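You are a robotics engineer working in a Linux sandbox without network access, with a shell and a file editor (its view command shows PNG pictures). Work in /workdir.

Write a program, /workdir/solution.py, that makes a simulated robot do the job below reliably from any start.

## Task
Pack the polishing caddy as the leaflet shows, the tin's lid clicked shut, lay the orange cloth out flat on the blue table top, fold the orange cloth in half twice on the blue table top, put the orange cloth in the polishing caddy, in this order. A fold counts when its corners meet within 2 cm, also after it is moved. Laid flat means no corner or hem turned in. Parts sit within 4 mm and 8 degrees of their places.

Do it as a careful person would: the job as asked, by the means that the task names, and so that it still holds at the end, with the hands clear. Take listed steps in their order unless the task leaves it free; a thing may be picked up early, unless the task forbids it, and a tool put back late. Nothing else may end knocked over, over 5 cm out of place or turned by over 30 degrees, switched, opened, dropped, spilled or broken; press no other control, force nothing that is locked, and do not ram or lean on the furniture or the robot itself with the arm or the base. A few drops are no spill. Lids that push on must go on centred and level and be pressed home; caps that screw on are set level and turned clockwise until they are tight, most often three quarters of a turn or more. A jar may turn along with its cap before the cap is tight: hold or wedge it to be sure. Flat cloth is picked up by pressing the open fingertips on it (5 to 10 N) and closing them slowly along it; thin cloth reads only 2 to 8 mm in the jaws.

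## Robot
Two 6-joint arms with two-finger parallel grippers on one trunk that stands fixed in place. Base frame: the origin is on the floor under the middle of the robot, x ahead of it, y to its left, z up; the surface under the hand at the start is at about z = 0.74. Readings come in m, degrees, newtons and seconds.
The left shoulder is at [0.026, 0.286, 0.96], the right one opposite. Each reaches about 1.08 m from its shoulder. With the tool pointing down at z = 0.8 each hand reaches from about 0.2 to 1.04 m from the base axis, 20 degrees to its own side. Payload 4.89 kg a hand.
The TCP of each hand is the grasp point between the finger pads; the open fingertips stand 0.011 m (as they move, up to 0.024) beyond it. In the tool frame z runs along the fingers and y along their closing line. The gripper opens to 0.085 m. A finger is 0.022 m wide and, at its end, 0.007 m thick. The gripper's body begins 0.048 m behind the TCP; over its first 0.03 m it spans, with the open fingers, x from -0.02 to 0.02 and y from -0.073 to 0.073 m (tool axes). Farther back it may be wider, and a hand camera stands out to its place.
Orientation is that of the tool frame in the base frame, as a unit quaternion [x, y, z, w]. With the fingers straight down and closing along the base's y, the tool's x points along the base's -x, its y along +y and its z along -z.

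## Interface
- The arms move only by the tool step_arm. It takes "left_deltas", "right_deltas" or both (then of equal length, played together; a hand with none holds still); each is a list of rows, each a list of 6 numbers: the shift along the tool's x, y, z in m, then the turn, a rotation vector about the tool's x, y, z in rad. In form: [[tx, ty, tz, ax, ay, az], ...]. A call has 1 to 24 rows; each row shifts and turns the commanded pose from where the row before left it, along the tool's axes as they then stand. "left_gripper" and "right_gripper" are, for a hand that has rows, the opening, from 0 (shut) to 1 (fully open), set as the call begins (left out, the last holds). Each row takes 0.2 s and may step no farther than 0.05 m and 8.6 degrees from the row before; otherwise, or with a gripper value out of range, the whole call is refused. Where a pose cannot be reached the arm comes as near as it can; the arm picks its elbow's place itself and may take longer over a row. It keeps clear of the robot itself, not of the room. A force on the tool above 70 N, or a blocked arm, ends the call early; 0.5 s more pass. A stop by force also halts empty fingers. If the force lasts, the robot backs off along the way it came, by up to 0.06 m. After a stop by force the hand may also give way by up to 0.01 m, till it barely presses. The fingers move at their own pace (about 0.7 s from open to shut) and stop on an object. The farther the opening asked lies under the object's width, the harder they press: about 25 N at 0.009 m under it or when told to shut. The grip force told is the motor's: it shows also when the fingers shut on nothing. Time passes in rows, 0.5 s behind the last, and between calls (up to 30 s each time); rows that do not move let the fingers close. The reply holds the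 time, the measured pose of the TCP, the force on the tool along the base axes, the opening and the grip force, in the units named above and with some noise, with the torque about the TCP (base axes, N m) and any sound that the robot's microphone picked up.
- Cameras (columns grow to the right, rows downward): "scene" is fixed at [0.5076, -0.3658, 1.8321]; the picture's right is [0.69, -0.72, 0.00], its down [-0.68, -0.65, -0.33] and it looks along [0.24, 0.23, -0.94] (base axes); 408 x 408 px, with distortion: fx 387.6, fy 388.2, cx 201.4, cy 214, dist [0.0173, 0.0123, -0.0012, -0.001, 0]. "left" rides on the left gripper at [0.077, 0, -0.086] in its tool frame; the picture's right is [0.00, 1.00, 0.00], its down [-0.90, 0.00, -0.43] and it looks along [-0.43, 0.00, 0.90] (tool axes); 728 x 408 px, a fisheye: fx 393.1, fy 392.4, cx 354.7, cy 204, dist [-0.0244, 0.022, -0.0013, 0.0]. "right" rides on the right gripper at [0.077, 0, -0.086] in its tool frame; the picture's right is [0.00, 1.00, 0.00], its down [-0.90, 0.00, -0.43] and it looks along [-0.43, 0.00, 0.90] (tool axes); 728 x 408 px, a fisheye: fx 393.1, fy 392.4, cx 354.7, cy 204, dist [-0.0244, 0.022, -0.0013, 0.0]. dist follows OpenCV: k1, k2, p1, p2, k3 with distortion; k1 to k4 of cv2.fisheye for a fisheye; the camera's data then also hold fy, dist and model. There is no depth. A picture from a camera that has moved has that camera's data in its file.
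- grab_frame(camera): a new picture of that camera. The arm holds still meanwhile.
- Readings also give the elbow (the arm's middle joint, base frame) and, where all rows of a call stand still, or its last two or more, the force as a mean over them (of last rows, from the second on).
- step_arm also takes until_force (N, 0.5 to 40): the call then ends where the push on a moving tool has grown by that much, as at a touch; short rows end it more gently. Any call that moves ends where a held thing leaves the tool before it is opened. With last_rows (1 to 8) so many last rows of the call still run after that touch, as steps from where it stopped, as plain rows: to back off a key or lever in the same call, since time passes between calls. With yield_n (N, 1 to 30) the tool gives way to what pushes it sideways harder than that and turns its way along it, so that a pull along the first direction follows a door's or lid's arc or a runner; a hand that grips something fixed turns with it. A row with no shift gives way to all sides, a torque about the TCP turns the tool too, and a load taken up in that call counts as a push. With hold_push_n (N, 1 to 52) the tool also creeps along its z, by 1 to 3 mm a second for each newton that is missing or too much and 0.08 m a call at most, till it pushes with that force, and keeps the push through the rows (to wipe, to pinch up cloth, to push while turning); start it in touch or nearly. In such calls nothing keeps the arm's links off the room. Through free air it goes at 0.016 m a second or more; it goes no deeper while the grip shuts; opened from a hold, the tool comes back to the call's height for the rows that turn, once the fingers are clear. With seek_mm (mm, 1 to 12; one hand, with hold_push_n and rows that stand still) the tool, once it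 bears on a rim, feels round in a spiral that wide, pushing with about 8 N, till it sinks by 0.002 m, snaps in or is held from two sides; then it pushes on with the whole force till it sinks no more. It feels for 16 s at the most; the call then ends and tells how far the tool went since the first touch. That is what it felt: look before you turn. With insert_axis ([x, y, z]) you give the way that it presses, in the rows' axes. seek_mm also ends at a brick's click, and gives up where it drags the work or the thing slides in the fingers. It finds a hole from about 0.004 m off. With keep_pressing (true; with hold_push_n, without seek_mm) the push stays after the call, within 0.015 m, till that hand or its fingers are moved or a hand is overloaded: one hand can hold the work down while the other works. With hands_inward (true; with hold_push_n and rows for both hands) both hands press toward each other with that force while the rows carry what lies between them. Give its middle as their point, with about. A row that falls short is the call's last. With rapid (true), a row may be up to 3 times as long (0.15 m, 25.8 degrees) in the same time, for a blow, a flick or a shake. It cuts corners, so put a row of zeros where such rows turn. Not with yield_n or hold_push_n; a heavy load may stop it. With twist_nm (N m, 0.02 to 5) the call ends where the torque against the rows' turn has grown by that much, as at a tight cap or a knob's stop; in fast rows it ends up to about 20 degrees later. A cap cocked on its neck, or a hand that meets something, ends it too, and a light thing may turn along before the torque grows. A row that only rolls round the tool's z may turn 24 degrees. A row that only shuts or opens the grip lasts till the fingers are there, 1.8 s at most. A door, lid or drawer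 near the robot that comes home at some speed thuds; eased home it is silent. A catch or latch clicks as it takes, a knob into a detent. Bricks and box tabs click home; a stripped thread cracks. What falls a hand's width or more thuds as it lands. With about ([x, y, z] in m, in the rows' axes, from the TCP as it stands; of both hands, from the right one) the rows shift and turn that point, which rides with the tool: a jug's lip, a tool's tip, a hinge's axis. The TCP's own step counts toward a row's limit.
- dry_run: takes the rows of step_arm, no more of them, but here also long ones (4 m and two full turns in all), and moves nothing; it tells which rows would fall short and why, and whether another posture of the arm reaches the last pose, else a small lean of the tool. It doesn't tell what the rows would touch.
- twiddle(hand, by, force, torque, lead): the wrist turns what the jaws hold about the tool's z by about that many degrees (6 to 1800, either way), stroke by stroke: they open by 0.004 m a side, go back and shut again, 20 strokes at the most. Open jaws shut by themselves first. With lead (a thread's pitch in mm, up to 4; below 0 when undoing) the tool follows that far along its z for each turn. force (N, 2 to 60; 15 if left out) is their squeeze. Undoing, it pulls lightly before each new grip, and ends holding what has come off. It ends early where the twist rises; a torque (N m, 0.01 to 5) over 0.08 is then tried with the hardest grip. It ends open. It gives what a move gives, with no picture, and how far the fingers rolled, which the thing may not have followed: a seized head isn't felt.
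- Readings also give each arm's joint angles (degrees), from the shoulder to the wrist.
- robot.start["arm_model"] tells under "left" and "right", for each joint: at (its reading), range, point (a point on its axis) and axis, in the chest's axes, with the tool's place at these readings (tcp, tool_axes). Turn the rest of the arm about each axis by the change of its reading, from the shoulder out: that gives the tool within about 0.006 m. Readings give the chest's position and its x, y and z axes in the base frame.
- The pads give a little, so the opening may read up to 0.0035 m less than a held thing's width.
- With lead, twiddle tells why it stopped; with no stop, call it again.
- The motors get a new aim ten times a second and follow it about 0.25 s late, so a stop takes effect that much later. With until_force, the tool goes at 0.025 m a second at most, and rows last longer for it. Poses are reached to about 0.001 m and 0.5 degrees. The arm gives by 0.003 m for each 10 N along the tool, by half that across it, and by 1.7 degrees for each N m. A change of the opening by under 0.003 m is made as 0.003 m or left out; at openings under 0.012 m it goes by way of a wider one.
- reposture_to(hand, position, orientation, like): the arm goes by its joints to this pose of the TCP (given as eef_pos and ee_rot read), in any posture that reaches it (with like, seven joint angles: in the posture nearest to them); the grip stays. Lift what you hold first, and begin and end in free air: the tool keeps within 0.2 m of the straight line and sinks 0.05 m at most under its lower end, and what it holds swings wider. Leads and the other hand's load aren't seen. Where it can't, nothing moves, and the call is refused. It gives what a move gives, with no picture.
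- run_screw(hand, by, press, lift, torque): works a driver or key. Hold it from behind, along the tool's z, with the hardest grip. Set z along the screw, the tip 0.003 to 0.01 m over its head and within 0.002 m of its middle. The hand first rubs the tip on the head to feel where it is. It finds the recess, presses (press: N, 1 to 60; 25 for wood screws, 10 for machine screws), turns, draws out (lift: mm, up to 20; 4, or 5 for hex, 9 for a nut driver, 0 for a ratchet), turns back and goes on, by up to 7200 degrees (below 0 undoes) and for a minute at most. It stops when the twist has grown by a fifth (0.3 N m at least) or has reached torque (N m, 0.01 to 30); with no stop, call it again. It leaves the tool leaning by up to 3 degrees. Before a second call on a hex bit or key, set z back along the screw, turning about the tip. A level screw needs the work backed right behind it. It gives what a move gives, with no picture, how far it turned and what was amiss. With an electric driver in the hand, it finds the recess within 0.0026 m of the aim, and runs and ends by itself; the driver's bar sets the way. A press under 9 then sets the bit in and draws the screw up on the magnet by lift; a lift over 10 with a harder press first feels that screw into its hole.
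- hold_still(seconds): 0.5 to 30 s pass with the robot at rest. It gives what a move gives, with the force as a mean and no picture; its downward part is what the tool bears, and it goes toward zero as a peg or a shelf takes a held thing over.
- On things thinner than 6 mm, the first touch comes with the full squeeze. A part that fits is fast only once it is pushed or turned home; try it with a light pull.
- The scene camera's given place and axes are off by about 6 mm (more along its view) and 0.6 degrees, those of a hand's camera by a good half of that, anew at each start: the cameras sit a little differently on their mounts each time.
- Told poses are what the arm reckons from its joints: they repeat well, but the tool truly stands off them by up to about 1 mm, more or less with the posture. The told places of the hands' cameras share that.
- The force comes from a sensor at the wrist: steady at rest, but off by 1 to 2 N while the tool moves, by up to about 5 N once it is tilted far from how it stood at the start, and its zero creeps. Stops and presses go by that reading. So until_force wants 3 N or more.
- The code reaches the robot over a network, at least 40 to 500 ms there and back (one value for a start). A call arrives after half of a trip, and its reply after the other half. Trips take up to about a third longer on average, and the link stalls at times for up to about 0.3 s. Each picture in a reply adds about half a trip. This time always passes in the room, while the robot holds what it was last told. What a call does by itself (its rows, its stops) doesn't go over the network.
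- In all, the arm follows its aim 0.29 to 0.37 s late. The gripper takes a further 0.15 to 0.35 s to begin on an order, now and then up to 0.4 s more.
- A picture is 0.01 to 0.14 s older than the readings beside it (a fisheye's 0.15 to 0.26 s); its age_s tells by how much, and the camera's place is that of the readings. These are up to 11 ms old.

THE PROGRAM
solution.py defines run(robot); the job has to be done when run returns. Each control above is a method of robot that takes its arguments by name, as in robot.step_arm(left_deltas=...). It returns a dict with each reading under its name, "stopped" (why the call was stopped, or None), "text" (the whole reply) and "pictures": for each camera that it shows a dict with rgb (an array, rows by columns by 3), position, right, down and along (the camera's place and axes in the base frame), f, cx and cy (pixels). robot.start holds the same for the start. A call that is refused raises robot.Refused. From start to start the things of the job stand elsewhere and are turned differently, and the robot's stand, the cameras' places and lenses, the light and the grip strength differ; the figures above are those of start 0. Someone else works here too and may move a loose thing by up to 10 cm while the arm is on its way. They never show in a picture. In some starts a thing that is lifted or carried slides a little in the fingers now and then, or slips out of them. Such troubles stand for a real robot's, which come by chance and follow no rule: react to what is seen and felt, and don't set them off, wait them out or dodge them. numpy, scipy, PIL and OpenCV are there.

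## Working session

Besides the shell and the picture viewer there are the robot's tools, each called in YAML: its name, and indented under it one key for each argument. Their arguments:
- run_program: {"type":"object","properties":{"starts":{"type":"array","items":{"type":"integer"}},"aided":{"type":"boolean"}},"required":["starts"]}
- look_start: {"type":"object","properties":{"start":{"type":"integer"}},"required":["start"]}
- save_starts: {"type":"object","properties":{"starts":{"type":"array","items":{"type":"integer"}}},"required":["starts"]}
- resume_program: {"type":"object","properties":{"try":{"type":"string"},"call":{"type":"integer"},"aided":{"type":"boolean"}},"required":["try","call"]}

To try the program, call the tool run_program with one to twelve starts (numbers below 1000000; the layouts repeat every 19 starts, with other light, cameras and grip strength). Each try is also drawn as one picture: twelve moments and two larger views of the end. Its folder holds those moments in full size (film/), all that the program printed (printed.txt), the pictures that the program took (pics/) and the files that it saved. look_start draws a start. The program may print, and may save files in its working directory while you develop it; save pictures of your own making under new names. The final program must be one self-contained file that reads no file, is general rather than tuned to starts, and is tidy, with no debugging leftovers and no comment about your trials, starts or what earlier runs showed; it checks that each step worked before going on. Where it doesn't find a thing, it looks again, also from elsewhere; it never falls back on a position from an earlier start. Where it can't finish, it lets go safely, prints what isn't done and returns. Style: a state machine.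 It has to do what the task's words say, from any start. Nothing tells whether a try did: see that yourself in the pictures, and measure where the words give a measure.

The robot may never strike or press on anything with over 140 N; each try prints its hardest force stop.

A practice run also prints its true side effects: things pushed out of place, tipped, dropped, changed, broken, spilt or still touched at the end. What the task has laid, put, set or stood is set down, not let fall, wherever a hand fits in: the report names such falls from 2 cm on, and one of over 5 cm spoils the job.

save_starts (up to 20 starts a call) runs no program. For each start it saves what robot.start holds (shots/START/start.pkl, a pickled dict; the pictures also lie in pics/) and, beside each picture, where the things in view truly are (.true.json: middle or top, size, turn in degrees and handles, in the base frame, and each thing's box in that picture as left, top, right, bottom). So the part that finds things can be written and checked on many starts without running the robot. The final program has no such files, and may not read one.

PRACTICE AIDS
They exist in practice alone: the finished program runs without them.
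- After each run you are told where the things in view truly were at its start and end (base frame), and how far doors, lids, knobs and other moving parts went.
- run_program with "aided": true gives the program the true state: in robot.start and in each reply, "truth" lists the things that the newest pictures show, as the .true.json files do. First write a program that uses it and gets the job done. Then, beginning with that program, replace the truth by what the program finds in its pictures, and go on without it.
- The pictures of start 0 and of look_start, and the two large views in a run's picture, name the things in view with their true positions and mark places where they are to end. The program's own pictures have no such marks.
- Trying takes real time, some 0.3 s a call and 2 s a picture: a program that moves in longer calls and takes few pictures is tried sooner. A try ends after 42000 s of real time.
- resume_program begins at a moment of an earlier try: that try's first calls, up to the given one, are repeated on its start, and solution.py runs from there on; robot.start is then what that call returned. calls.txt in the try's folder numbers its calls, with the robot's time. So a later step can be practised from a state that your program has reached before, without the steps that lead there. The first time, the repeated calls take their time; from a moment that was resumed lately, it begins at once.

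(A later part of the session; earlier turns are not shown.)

View /workdir/tmp/m.png

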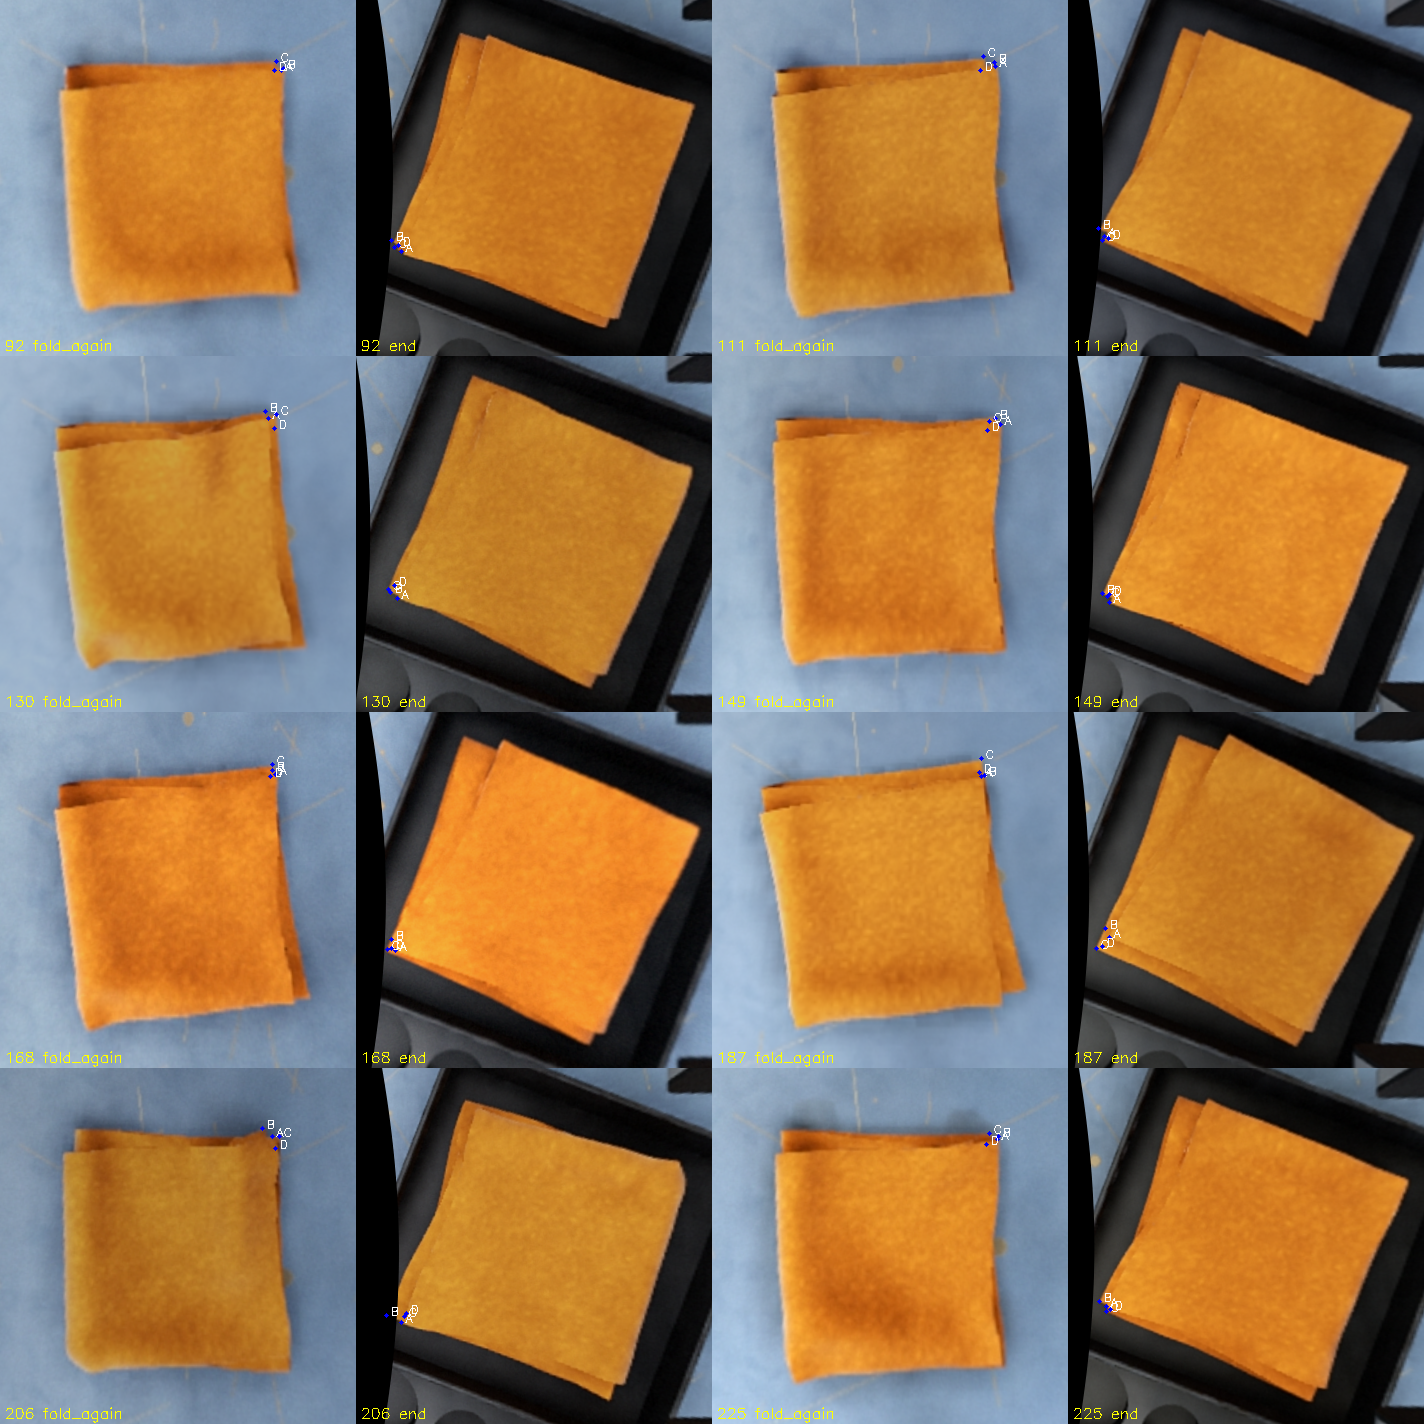

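```bash
cd /workdir; cp tmp/solution_042.py solution.py; for r in 035 038 042 044 045; do echo -n "$r: "; stat -c %y runs/${r}_start*/solution.py | sort | head -1 | cut -c12-19 | tr '\n' ' '; stat -c %y runs/${r}_start*/film.png | sort | sed -n '1p;$p' | cut -c12-19 | tr '\n' ' '; echo; done; stat -c '%y %n' tmp/solution_042.py tmp/solution_038.py dev/e20.py dev/e21.py dev/e22.py tmp/chk42.py tmp/chk38.py; grep -n "STRIP_OUT\|STRIP_LENGTH\|OFF_EDGE" tmp/src_035/folding.py | head -12
python3 an25.py 036 041 043 044 045 | python3 -c "
import sys,re,numpy as np
R=[]
for l in sys.stdin:
    m=re.search(r'^(\S+).*shut\s+(\S+?),\s*(\S+?),\s*(\S+)\s+(\S+?),.*drag\s+(\S+) \| f2 A\s*(\S+) B\s*(\S+) \| sw A\s*(\S+) B\s*(\S+?),',l)
    n=m[1]; ax,_,_,bx,dr,a0,b0,a1,b1=map(float,m.groups()[1:])
    if abs(b1)<40 and bx<10: R.append((ax+bx)/2), R.append((n,dr,b0,b1))
R=sorted(zip(R[::2],R[1::2]))
for x,(n,dr,b0,b1) in R: print(f'{x:+5.1f} {n:8} drag {dr:+3.0f} B {b0:+3.0f} -> {b1:+3.0f}', 'POP' if b1-b0>5 else '')
"
```

```text
035: 20:55:09 00:00:00 00:00:00 
038: 03:26:30 00:00:00 00:00:00 
042: 07:36:58 00:00:00 00:00:00 
044: 09:44:23 00:00:00 00:00:00 
045: 11:16:06 00:00:00 00:00:00 
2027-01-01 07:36:01.791833215 +0000 tmp/solution_042.py
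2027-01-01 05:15:08.724896139 +0000 tmp/solution_038.py
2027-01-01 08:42:15.843876733 +0000 dev/e20.py
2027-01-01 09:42:51.606390765 +0000 dev/e21.py
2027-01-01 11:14:41.340094299 +0000 dev/e22.py
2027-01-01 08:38:37.049342344 +0000 tmp/chk42.py
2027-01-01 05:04:41.240873205 +0000 tmp/chk38.py
8:OFF_EDGE, DIP = 0.0175, 0.031     # how far before that edge its fingertips are, and how far they first dip
9:STRIP_OUT, CORNER_OUT = 0.02, 0.035     # how far the strip's end and the packet's open corner hang over that edge
75:        start = np.array([edge - OFF_EDGE, corner[1] + side * 0.018, TABLE + 0.008])
244:            ready = abs(scene.edge - STRIP_OUT - near[:, 0].mean()) < 0.011 and abs(heading((far - near).sum(0))) < 4
301:            return page_turn(edge, *strip_ends(rectangle(0, CLOTH, lane, lane + CLOTH / 2, TABLE) + X * (edge - STRIP_OUT)), 50)[::2]
304:        goal = np.array([edge - STRIP_OUT + 0.15, lane + CLOTH / 4, TABLE + 0.003])
340:        tip, middle = np.array([self.scene.edge - OFF_EDGE, corner[1] + self.bite, TABLE + 0.006]), corner + diagonal * 0.111
-11.0 036/54   drag  +1 B +11 -> +12 
-10.5 045/35   drag  +3 B  +5 -> +21 POP
 -9.5 036/187  drag  +1 B  +5 -> +25 POP
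 -8.5 036/149  drag  +2 B  +7 -> +13 POP
 -8.5 044/206  drag  +4 B  -1 -> +19 POP
 -8.0 041/111  drag  -2 B  +6 ->  +7 
 -8.0 045/206  drag  +2 B  -9 -> +14 POP
 -8.0 045/92   drag  +0 B  +6 ->  +7 
 -7.5 036/35   drag  +1 B  -6 ->  -5 
 -7.5 041/225  drag  +8 B  -3 -> +11 POP
 -7.5 043/168  drag  +0 B  +8 -> +20 POP
 -7.0 036/73   drag  +1 B  -4 ->  -3 
 -7.0 043/92   drag -12 B +15 -> +15 
 -7.0 044/225  drag  +4 B  +2 -> +16 POP
 -7.0 044/35   drag  +2 B  +3 -> +22 POP
 -7.0 045/111  drag  -1 B  +9 ->  +8 
 -6.5 036/92   drag  -0 B  -1 ->  -7 
 -6.5 045/149  drag  +1 B  +5 ->  +6 
 -6.5 045/73   drag  +0 B  -4 ->  +0 
 -6.0 041/149  drag  +0 B  +0 ->  +1 
 -6.0 044/111  drag  -1 B  +6 ->  +5 
 -6.0 044/149  drag  -8 B +12 -> +11 
 -6.0 044/187  drag  +0 B  +1 -> +19 POP
 -5.5 036/168  drag  +1 B  +7 -> +21 POP
 -5.5 044/73   drag  -1 B  +0 ->  -1 
 -5.0 041/54   drag  -0 B +14 -> +13 
 -5.0 041/73   drag  -0 B  +1 ->  +1 
 -5.0 041/92   drag  -2 B  +7 ->  +7 
 -5.0 043/111  drag  +4 B  -7 -> +11 POP
 -5.0 043/206  drag  +6 B  -8 ->  +8 POP
 -5.0 044/168  drag  +6 B  -8 -> +11 POP
 -4.5 043/35   drag  -4 B +15 -> +15 
 -4.5 044/130  drag  -5 B  -1 ->  +0 
 -4.5 045/225  drag  +0 B  +8 -> +10 
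 -4.0 036/206  drag  +1 B  +2 -> +21 POP
 -4.0 043/130  drag  -2 B  -1 ->  -1 
 -4.0 043/187  drag  -8 B  +4 ->  +3 
 -4.0 045/130  drag  -1 B  -6 ->  -4 
 -4.0 045/16   drag  +0 B  -6 ->  -6 
 -4.0 045/187  drag  -5 B  +3 ->  +4 
 -3.5 041/168  drag  -2 B  +0 ->  +2 
 -3.5 043/149  drag  -7 B  +5 ->  +4 
 -3.5 044/92   drag  -2 B  -1 ->  -0 
 -3.0 041/187  drag  -2 B  -5 ->  -5 
 -3.0 041/35   drag  -2 B  -2 ->  -1 
 -3.0 043/225  drag  -4 B  +2 ->  +1 
 -3.0 043/54   drag  +0 B  +9 -> +20 POP
 -3.0 044/54   drag  -8 B +12 -> +11 
 -2.5 043/16   drag  -6 B  -2 ->  -3 
 -2.5 043/73   drag  -2 B  -0 ->  -0 
 -2.5 045/168  drag  -2 B  +2 ->  +2 
 -2.0 044/16   drag  +0 B  +2 ->  +2 
 -2.0 045/54   drag  -1 B  +1 ->  +4 
 -1.0 041/206  drag +14 B +14 -> +13 
 +0.5 041/16   drag  -1 B -12 -> -10 
 +1.0 036/130  drag  -3 B  -1 -> +12 POP
 +2.0 041/130  drag  -2 B  -1 ->  -0 
```

```bash
cd /workdir && ls src && diff -r src tmp/src_042 -x __pycache__ && cmp solution.py tmp/solution_042.py && grep -n "STRIP_OUT" src/*.py && cat build.sh && wc -l solution.py
```

```text
cloth0.py
finders.py
folding.py
job.py
motion.py
pack.py
packing.py
scene.py
vision.py
src/folding.py:9:STRIP_OUT, CORNER_OUT = 0.024, 0.035    # how far the strip's end and the packet's open corner hang over that edge
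src/folding.py:254:            return "fold_again" if abs(overhang - STRIP_OUT) < 0.007 and abs(askew) < 4 else "pull_strip"
src/folding.py:310:            return page_turn(edge, *strip_ends(rectangle(0, CLOTH, lane, lane + CLOTH / 2, TABLE) + X * (edge - STRIP_OUT)), 50)[::2]
src/folding.py:313:        goal = np.array([edge - STRIP_OUT + 0.15, lane + CLOTH / 4, TABLE + 0.003])
#!/bin/sh
# build.sh [extra files]: concatenates the sources into solution.py
cd /workdir; cat src/motion.py src/pack.py src/vision.py src/finders.py src/scene.py src/packing.py src/folding.py src/job.py "$@" > solution.py
python3 -m py_compile solution.py && wc solution.py
1788 solution.py
```

```bash
cd /workdir && cat src/folding.py
```

```text
# ---------------------------------------------------------------- the cloth's shapes and the hands' paths

SHEET, STRIP, PACKET = range(3)   # the cloth after no, one and two folds
SIZES = {SHEET: (CLOTH, CLOTH, 0.016), STRIP: (CLOTH, CLOTH / 2, 0.028), PACKET: (CLOTH / 2, CLOTH / 2, 0.036)}
BEARING, TILT = 84, 55            # how a hand comes along the table's edge to what hangs over it
OFF_EDGE = 0.0175                 # how far before that edge its fingertips are
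STRIP_OUT, CORNER_OUT = 0.024, 0.035    # how far the strip's end and the packet's open corner hang over that edge
STRIP_LENGTH = 0.319              # the strip is longer than the sheet, as the first fold draws it smooth
WIDEST_STRIP = 0.169              # a strip that is wider on average has hems that do not meet
FOUR_PLIES = 0.0036               # the least that the jaws read on the packet's four plies
BENDS = (58, 45, 30)              # how far the held corner is bent down: the farther, the smoother the packet hangs
Clamp = namedtuple("Clamp", "tip middle diagonal length roll")      # where and how the packet's open corner is held
Lay = namedtuple("Lay", "clamp angle bend first_tilt last_tilt")    # how the hand is turned to lay the packet in the tray


def sides(corners):
    return np.roll(corners, -1, 0) - corners


def has_shape(cloth, shape):
    """Whether the outline is a rectangle of the size that the cloth has after that many folds."""
    length, width, slack = SIZES[shape]
    errors = np.r_[np.sort(norm(sides(cloth.corners))) - [width, width, length, length],
                   norm(cloth.corners[:2] - cloth.corners[2:]) - np.hypot(length, width)]
    return abs(errors).max() < slack and abs(cloth.area - length * width) < slack * (length + width)


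def hems(corners):
    """The sides of an outline that look most like a whole hem: as long as one, and square at both ends."""
    runs = sides(corners)
    ways = runs / norm(runs)[:, None]
    slant = abs((ways * np.roll(ways, 1, 0)).sum(1))
    cost = abs(norm(runs) - CLOTH) / 0.03 + 3 * (slant + np.roll(slant, -1)) + 2 * (corners + runs / 2)[:, 0]
    return [(corners[k], corners[k] + runs[k]) for k in np.argsort(cost) if cost[k] < cost.min() + 1]


def strip_ends(corners):
    """The near end and the far end of the strip, each from right to left."""
    return [end[np.argsort(end[:, 1])] for end in np.split(corners[np.argsort(corners[:, 0])], 2)]


def lay_curve(length, drag, rest, count):
    """How a hand lays down cloth that hangs this long: the share still to go, the distance from the end, the height."""
    return [(s, drag * s ** 3 + length * s ** 2, rest + (length + 0.004 - rest) * s) for s in np.linspace(1, 0, count)]


def slanted(tip, bearing, tilt, yaw):
    """The shut fingertips at tip, pointing along bearing and tilted that far from straight down."""
    return pose_at(tip, yaw, toward(bearing) * tilt, TIP)


def tip_of(pose):
    return placed(Z * TIP, pose)


def pointing(pose):
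    return unit(flat(axes(pose)[:, 2]))


def parted(pose, opening):
    """The pose at which the lower fingertip, at this opening, stands where it does in the shut pose."""
    _, line, along = axes(pose).T
    return shifted(pose, line * np.sign(line[2]) * opening / 2 + along * (TIP - tip_reach(opening)))


def dipped(poses, opening, back=0.0):
    """Open hands with the upper finger just over the cloth, the lower one far under it, and this far back from it."""
    dip = opening * np.sin(np.radians(TILT)) - 0.024
    return {h: shifted(parted(pose, opening), -Z * dip - pointing(pose) * back) for h, pose in poses.items()}


def page_turn(edge, near, far, last_tilt):
    """Waypoints on which both hands carry the strip's overhanging end over to its far end."""
    along, waypoints = unit((far - near).sum(0)), [{} for _ in range(25)]
    across = np.cross(Z, along)
    for hand, side, corner, goal, height in zip(("right", "left"), (1, -1), near, far, (0.105, 0.12)):
        start = np.array([edge - OFF_EDGE, corner[1] + side * 0.018, TABLE + 0.008])
        beyond, inset = (start - goal) @ along + CLOTH + 0.013 - 0.0035 * side, (start - corner) @ across - 0.004 * (side > 0)
        end = at(goal - along * beyond + across * inset, TABLE + 0.014)
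        for waypoint, t in zip(waypoints, np.linspace(0, 1, len(waypoints))):
            bearing = side * (BEARING + (180 - 2 * BEARING) * t)
            share = 0.25 * (1 - np.cos(np.pi * t)) + 0.5 * t
            rise = np.interp(share, [0, 0.1, 0.25, 0.5, 0.65, 0.8, 0.92, 1], [0, 0.3, 0.6, 1, 0.865, 0.62, 0.335, 0])
            tip = start + (end - start) * share + (Z * height + across * side * 0.002) * rise
            waypoint[hand] = slanted(tip, bearing, TILT + (last_tilt - TILT) * t, bearing + 90 - side * 180 * t)
    return waypoints


def dangling(clamp, tip, angle, bend, tilt):
    """The waypoint of the hand that holds the packet's corner, turned by angle and bent down along the diagonal."""
    yaw, angle = BEARING + clamp.roll, angle - bend / 4
    frame = turn(angle) @ spin(np.cross(Z, clamp.diagonal) * bend) @ axes(slanted(tip, BEARING, tilt, yaw))
    return {"right": pose_of(tip, frame, yaw + angle, TIP)}


class Pinches:
    """Two pinches on the cloth that move as if they sat on one bar."""

    def __init__(self, poses):
        self.middle = at(np.mean([tip_of(pose) for pose in poses.values()], 0), TABLE + 0.002)
        self.places = {h: (flat(tip_of(pose) - self.middle), pose[3]) for h, pose in poses.items()}

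    def at(self, middle, angle=0.0, lean=(0.0, 0.0), left_lean=None):
        leans = {"right": lean, "left": lean if left_lean is None else left_lean}
        return {h: pose_at(middle + turn(angle) @ place, yaw + angle, leans[h], TIP) for h, (place, yaw) in self.places.items()}


# ---------------------------------------------------------------- folding

class Folding(Worker):
    """The steps that lay the cloth flat, fold it twice and put it in the tray."""

    def __init__(self, robot):
        super().__init__(robot)
        self.shape = None         # the shape that the cloth was last given
        self.open_corner = None   # where the packet's four free corners lie
        self.clamp = self.hang = None       # how the packet is held, and the angle, bend and tilt at which it hangs
        self.spreads, self.bite = 0, 0.022

    # -------- planning

    def roomiest(self, options, waypoints_of, opening, *but, enough=0.012):
        """The first option whose waypoints have room to spare, or else the one with the most room."""
        best = (-np.inf, None)
        for option in options:
            room = self.margin(waypoints_of(option), opening, *but)
            if room > enough:
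                return option
            best = max(best, (room, option), key=lambda pair: pair[0])
        if best[0] < -0.01:
            raise Trouble("there is no room to handle the cloth")
        return best[1]

    def leftmost(self, farthest):
        """The y up to which other things take up the table, as far out as this x."""
        posts = self.scene.posts("cloth")
        posts = posts[posts[:, 0] < farthest]
        return np.max(posts[:, 1] + posts[:, 2], initial=-0.5)

    def lay_path(self, clamp, angle, bend, first_tilt, last_tilt):
        """Waypoints that lay the hanging packet along a diagonal of the tray; the last one is clear of it."""
        way = turn(angle) @ clamp.diagonal
        end = on_caddy(self.scene.caddy, [0, TRAY, TABLE]) + turn(angle) @ flat(clamp.tip - clamp.middle) + way * 0.006
        curve = [(min(1.0, s / 0.45), clamp.length * s ** 1.5 + np.interp(s, [0.2, 0.65], [0, 0.03]), 0.022 + (clamp.length - 0.018) * s)
                 for s in np.linspace(1, 0, 15)]
        return [dangling(clamp, end + way * ahead + Z * height, angle, bend * share, last_tilt + (first_tilt - last_tilt) * share)
                for share, ahead, height in curve + [(0.0, -self.bite - 0.014, 0.034)]]

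    def plan_lay(self, clamps):
        """Of the ways to hold the packet and the tray's four corners, the handiest; it should not hang by the bottles."""
        def cost(lay):
            way = wrap(heading(lay.clamp.diagonal) + lay.angle - self.scene.caddy[2] - 45)
            return (abs(lay.angle + 70) + 4 * abs(wrap(way, 90)) + 200 * (abs(way) < 45)
                    - 6 * lay.bend - 5 * lay.last_tilt + 20 * (lay.clamp.roll > 0))

        ways = np.add.outer(np.arange(45, 360, 90), (0, 8, -8)).ravel()
        angles = wrap(self.scene.caddy[2] + ways - heading(clamps[0].diagonal) + 70) - 70
        lays = [Lay(*option, *tilts) for *option, tilts in product(clamps, angles, BENDS, ((55, 40), (45, 25), (40, 12)))]
        return self.roomiest(sorted(lays, key=cost), lambda lay: self.lay_path(*lay)[::3], 0.022, "caddy", enough=0.006)

    # -------- handling

    def pinch(self, points, line, yaw, opening, force):
        """Presses both hands' open fingertips on the cloth, shuts them along the line and lifts a little."""
        arms, yaw = self.arms, yaw + wrap(heading(line) - 90 - yaw, 180)
        poses = {h: pose_at(at(point, TABLE + 0.005), yaw, back=tip_reach(opening)) for h, point in points.items()}
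        self.hop({h: shifted(pose, Z * 0.02) for h, pose in poses.items()}, opening)
        arms.rest()
        zero = np.mean([arms.force(h)[2] for h in HANDS])
        arms.go({h: shifted(pose, flat(arms.aim[h] - arms.measured(h))) for h, pose in poses.items()}, step=0.01)
        arms.stay(HANDS, 4, hold_push_n=force + float(np.clip(zero, -2, 2)))
        arms.nudge(HANDS, Z * (TIP - tip_reach(opening)) / 2, grip=0)
        arms.stay(HANDS, 2)
        pinches = Pinches({h: np.r_[arms.measured(h)[:3], poses[h][3:]] for h in HANDS})
        arms.nudge(HANDS, Z * 0.03, step=0.015)
        arms.rest()
        self.check_hold(*HANDS)
        return pinches

    def hem_middles(self, ends, yaw):
        """Each hand looks at a hem from over its middle, where the errors at its two ends cancel."""
        self.hop({h: overlook(pair.mean(0), 0.32, yaw) for h, pair in ends.items()}, 0.04)
        middles = {}
        for hand, pair in ends.items():
            cloth = find_cloth([self.look(hand)], pair.mean(0))
            seen = cloth and np.array([cloth.exact[np.argmin(norm(cloth.exact - end))] for end in pair])
            if cloth is None or norm(seen - pair).max() > 0.02:
                raise Trouble("the cloth is not where it was")
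            middles[hand] = seen.mean(0)
        return middles

    def check_hold(self, *hands):
        if min(self.arms.width(h) for h in hands) < 0.001:
            raise Trouble("the fingers did not get the cloth")

    def release(self, inward, away):
        """Opens the pinches toward the cloth, so that the outer fingers stay where they are, and backs away."""
        arms = self.arms
        lines = {h: axes(arms.aim[h])[:, 1] * np.sign(axes(arms.aim[h])[:, 1] @ inward) for h in HANDS}
        arms.move(*[{h: shifted(arms.aim[h], lines[h] * 0.005 * k) for h in HANDS} for k in (1, 2, 3, 3, 3)], grip=0.03)
        arms.go(*[{h: shifted(arms.aim[h], Z * up - inward * out) for h in HANDS}
                  for out, up in ((away, 0.02), (away + 0.01, 0.06))], step=0.015)
        arms.go({h: raised(arms.aim[h], CRUISE) for h in HANDS})

    def slide(self, poses, opening, **options):
        """Presses the left fingertips lightly on the cloth at the first pose and takes it along through the others."""
        arms = self.arms
        self.hop({"left": shifted(poses[0], Z * 0.025)}, opening)
        arms.go({"left": shifted(poses[0], Z * 0.012)})
        arms.rest()
        push = float(max(1.0, 4 + arms.force("left")[2]))
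        arms.move({"left": shifted(poses[0], -Z * 0.006)}, until_force=3, step=0.004)
        arms.stay(["left"], 2, hold_push_n=push)
        level = arms.aim["left"][2] - poses[0][2]
        arms.go(*[{"left": shifted(pose, Z * level)} for pose in poses[1:] + poses[-1:]], hold_push_n=push, **options)
        arms.nudge(["left"], Z * 0.06, step=0.02)

    def clamp_overhang(self, poses, opening, back):
        """Slips the lower fingers under cloth that hangs over the table's edge, lifts it and shuts the upper ones on it."""
        arms = self.arms
        self.hop(dipped(poses, opening, back), opening)
        arms.go(dipped(poses, opening), step=0.012)
        arms.go({h: parted(pose, opening) for h, pose in poses.items()}, step=0.008)
        for width in (0.042, 0.026, 0.013, 0.0):
            closer = {h: parted(pose, max(width, 0.003)) for h, pose in poses.items()}
            if not arms.move(closer, grip=width):
                arms.go(closer, grip=width)
        arms.stay(poses, 2)
        self.check_hold(*poses)

    def unclamp(self, hands, opening):
        self.arms.move(*[{h: parted(self.arms.aim[h], opening) for h in hands}] * 2, grip=opening)

    # -------- states

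    def inspect_cloth(self, middle=None, height=0.46, yaw=0):
        """Looks at the cloth and names the step that its shape and place call for."""
        scene = self.scene
        cloth = self.view_cloth(scene.cloth.corners.mean(0) if middle is None else middle, height, yaw)
        if scene.in_tray(cloth.corners.mean(0), 0.0):
            return "check_all"
        if has_shape(cloth, SHEET):
            self.shape = SHEET
            return "fold_once"
        if self.shape is None or not has_shape(cloth, self.shape):
            return "spread"
        if self.shape == STRIP:
            if cloth.area > WIDEST_STRIP * CLOTH:
                return "spread"
            near, far = strip_ends(cloth.corners)
            overhang, askew = scene.edge + STRIP_LENGTH - far[:, 0].mean(), heading((far - near).sum(0))
            return "fold_again" if abs(overhang - STRIP_OUT) < 0.007 and abs(askew) < 4 else "pull_strip"
        self.open_corner = cloth.corners[np.argmin(norm(cloth.corners - self.open_corner))]
        askew = wrap(heading(self.open_corner - cloth.corners.mean(0)) + 150)
        return "take_packet" if abs(scene.edge - CORNER_OUT - self.open_corner[0]) < 0.007 and abs(askew) < 22 else "swing_packet"

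    def spread(self):
        """Takes both ends of a hem, lets the cloth hang from them and lays it out, far side first."""
        arms, scene, choices = self.arms, self.scene, hems(self.scene.cloth.exact)
        if self.spreads >= 5:
            return None
        if self.shape == STRIP:
            choices = [min(choices, key=lambda hem: hem[0][1] + hem[1][1])]
        hem, self.shape = choices[self.spreads % len(choices)], None
        self.spreads += 1
        inward = np.cross(Z, unit(hem[1] - hem[0]))
        right, left = sorted(hem, key=lambda corner: corner[1] + 0.2 * corner[0])
        along, length = unit(left - right), CLOTH - 0.036
        points = {"right": right + along * 0.0165 + inward * 0.0135, "left": left - along * 0.0165 + inward * 0.0145}
        pinches, angle = self.pinch(points, inward, 0, 0.04, 6), wrap(90 - heading(along))
        x = max(scene.edge + 0.03, 0.45) + 0.032
        end = np.array([x, max(0.08, self.leftmost(x + 0.34) + 0.2), TABLE])
        up = at(np.minimum(pinches.middle + inward * 0.07, [0.66, 1, 1]), TABLE + 0.27)
        hang = end + (X + Z) * (length + 0.03)
        arms.go(*[pinches.at(up + (hang - up) * t, angle * (0.15 + 0.85 * t), X * 28 * t) for t in np.linspace(0, 1, 13)], step=0.03)
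        self.check_hold(*HANDS)
        arms.go(*[pinches.at(end + X * ahead + Z * height, angle, X * 28)
                  for _, ahead, height in lay_curve(length, 0.03, 0.008, 18)], step=0.035)
        self.release(X, 0.03)
        return self.inspect_cloth(end + X * 0.13)

    def fold_once(self):
        """Lifts the cloth by its middle line, so that the halves hang together, and lays it down as a strip."""
        arms, scene, corners = self.arms, self.scene, self.scene.cloth.exact
        a, b, c, d = np.roll(corners, -np.argmin(corners @ (X + Y)), 0)
        along, length = unit(c + d - a - b), CLOTH / 2 - 0.025
        across, middles = np.cross(along, Z), self.hem_middles({"right": np.array([a, b]), "left": np.array([c, d])}, heading(along))
        points = {"right": middles["right"] + along * 0.017 - across * 0.004, "left": middles["left"] - along * 0.017 - across * 0.0054}
        pinches, angle = self.pinch(points, across, 90, 0.05, 8), -heading(along)
        x = max(scene.edge + 0.03, 0.40) + 0.16
        end = np.array([x, max(0.04, self.leftmost(x + 0.2) + 0.13) - 0.042 + length, TABLE])
        arms.go(pinches.at(pinches.middle + Z * (length + 0.04)), step=0.025)
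        arms.go(pinches.at(end - Y * (length + 0.06) + Z * (length + 0.035), angle, -Y * 16), step=0.025)
        arms.rest()
        self.check_hold(*HANDS)
        arms.go(*[pinches.at(end - Y * ahead + Z * height, angle, -Y * (33 - 17 * share), -Y * (55 - 39 * share))
                  for share, ahead, height in lay_curve(length, 0.04, 0.012, 14)], step=0.025)
        self.release(-Y, 0.01)
        self.shape = STRIP
        return self.inspect_cloth(end - Y * 0.06, 0.34, 90)

    def pull_strip(self):
        """Slides the strip till its near end hangs over the table's edge, where both hands have room."""
        edge, (near, far) = self.scene.edge, strip_ends(self.scene.cloth.corners)
        along = unit((far - near).sum(0))

        def turning(lane):
            return page_turn(edge, *strip_ends(rectangle(0, CLOTH, lane, lane + CLOTH / 2, TABLE) + X * (edge - STRIP_OUT)), 50)[::2]

        lane = self.roomiest(max(0.13, 0.56 - edge) + np.arange(0, 0.121, 0.02), turning, 0.018)
        goal = np.array([edge - STRIP_OUT + 0.15, lane + CLOTH / 4, TABLE + 0.003])
        self.slide([pose_at(at(far.mean(0) - along * (STRIP_LENGTH - 0.15), goal[2]), heading(along), back=tip_reach(FULL)),
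                    pose_at(goal, back=tip_reach(FULL))], FULL, step=0.012)
        return self.inspect_cloth(goal, 0.34, 90)

    def fold_again(self):
        """Clamps both plies of the overhanging end from either side and turns it over like a page."""
        arms, edge, (near, far) = self.arms, self.scene.edge, strip_ends(self.scene.cloth.exact)
        tilt = self.roomiest((50, 45, 40), lambda tilt: page_turn(edge, near, far, tilt)[::2], 0.018)
        first, *rest = page_turn(edge, near, far, tilt)
        self.clamp_overhang(first, 0.076, 0.05)
        arms.go(*rest, angle=8.5)
        self.unclamp(HANDS, 0.018)
        arms.go({h: shifted(arms.aim[h], -pointing(arms.aim[h]) * 0.042) for h in HANDS}, step=0.012)
        arms.nudge(HANDS, Z * 0.09)
        self.shape, self.open_corner = PACKET, far[0]
        return self.inspect_cloth(far.mean(0) - X * CLOTH / 4, 0.34, 90)

    def swing_packet(self):
        """With one fingertip, turns the packet and brings its open corner over the table's edge."""
        edge, corner = self.scene.edge, self.open_corner
        out = unit(corner - self.scene.cloth.corners.mean(0))
        angle, pivot = wrap(-150 - heading(out)), corner - out * 0.15
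        finger = at(corner - out * max(0.052, 1.2 * (edge + 0.01 - corner[0])), TABLE + 0.005)
        turned = pivot + turn(angle) @ (corner - pivot)
        shift = X * (edge - CORNER_OUT - turned[0]) + Y * max(0.0, max(0.15, 0.58 - edge) - turned[1])
        yaw = wrap(heading(out) + 90 + angle / 2, 180) - angle / 2
        self.slide([pose_at(pivot + turn(angle * t) @ (finger - pivot) + shift * t ** 3, yaw + angle * t, back=TIP)
                    for t in np.linspace(0, 1, 19)], 0.0, angle=8.5)
        self.open_corner = turned + shift
        return self.inspect_cloth(self.open_corner - toward(-150) * 0.11, 0.34, 0)

    def take_packet(self):
        """Clamps all four free corners at once, deeper if the jaws read too thin for that, and lifts the packet by them."""
        arms, corner = self.arms, self.open_corner
        diagonal = unit(self.scene.cloth.corners.mean(0) - corner)
        tip, middle = np.array([self.scene.edge - OFF_EDGE, corner[1] + self.bite, TABLE + 0.006]), corner + diagonal * 0.111
        length = (middle - tip) @ diagonal + 0.111
        clamp, _, bend, _, _ = self.plan_lay([Clamp(tip, middle, diagonal, length, roll) for roll in (-90, 90)])
        tilt = self.roomiest((55, 50, 45), lambda tilt: [dipped(dangling(clamp, tip, 0, 0, tilt), 0.068, 0.055)], 0.068)
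        self.park("left")
        poses = dangling(clamp, tip, 0, 0, tilt)
        self.clamp_overhang(poses, 0.068, 0.031 + self.bite)
        if arms.width("right") < FOUR_PLIES and self.bite < 0.035:
            self.unclamp(["right"], 0.068)
            arms.go(dipped(poses, 0.068), dipped(poses, 0.068, 0.031 + self.bite), step=0.012)
            self.bite += 0.008
            return self.inspect_cloth(middle, 0.34, 0)
        self.clamp, self.hang, level = clamp, np.array([-10, bend, TILT]), np.array([0, 0, tilt])
        arms.go(*[dangling(clamp, tip + diagonal * length * 0.85 * t ** 1.4 + Z * (length + 0.05) * t,
                           *(level + (self.hang - level) * min(1.0, t / 0.4))) for t in np.linspace(0, 1, 14)[1:]])
        self.check_hold("right")
        return "carry_packet"

    def carry_packet(self):
        """Carries the packet over the tray; the other hand then looks whether the caddy is still there."""
        arms, scene, clamp = self.arms, self.scene, self.clamp
        lay, z = self.plan_lay([clamp]), TABLE + clamp.length + 0.13
        hang = np.array([lay.angle, lay.bend, lay.first_tilt])
        start, end = at(tip_of(arms.aim["right"]), z), at(tip_of(self.lay_path(*lay)[0]["right"]), z)
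        middle = np.minimum((start + end) / 2, [0.68, 1, 2])
        way = [dangling(clamp, (1 - t) ** 2 * start + 2 * t * (1 - t) * middle + t * t * (end + unit(middle - end) * 0.03),
                        *(self.hang + (hang - self.hang) * t)) for t in np.linspace(0, 1, 12)]
        arms.go(*[{"right": arms.reach["right"].nearest(waypoint["right"])} for waypoint in way])
        self.hang, before = hang, scene.caddy
        for yaw in (-90, -60):
            self.hop({"left": overlook(before, 0.55, yaw, 35)})
            view = self.look("left")
            view.hide(placed(hand_points(0.0), arms.aim["right"]))
            view.hide_colour("cloth")
            if scene.update_caddy([view]):
                break
        self.park("left")
        return "lay_packet" if norm((scene.caddy - before) * [1, 1, 0.002]) < 0.012 else "carry_packet"

    def lay_packet(self):
        """Lays the packet in the tray, and draws the lower finger out along the diagonal."""
        arms, lay = self.arms, self.plan_lay([self.clamp])
        if abs(lay.angle - self.hang[0]) > 20:
            return "carry_packet"
        first, *rest, out = self.lay_path(*lay)
        arms.go({"right": arms.reach["right"].nearest(shifted(first["right"], Z * 0.035))})
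        arms.rest()
        self.check_hold("right")
        arms.go(first, *rest, step=0.025)
        self.unclamp(["right"], 0.022)
        pose = parted(out["right"], 0.022)
        arms.go({"right": pose}, step=0.008)
        arms.go({"right": arms.reach["right"].nearest(np.r_[pose[:3] + Z * 0.08, pose[3], pose[4:] * 0.6])}, step=0.02)
        return "check_all"
```

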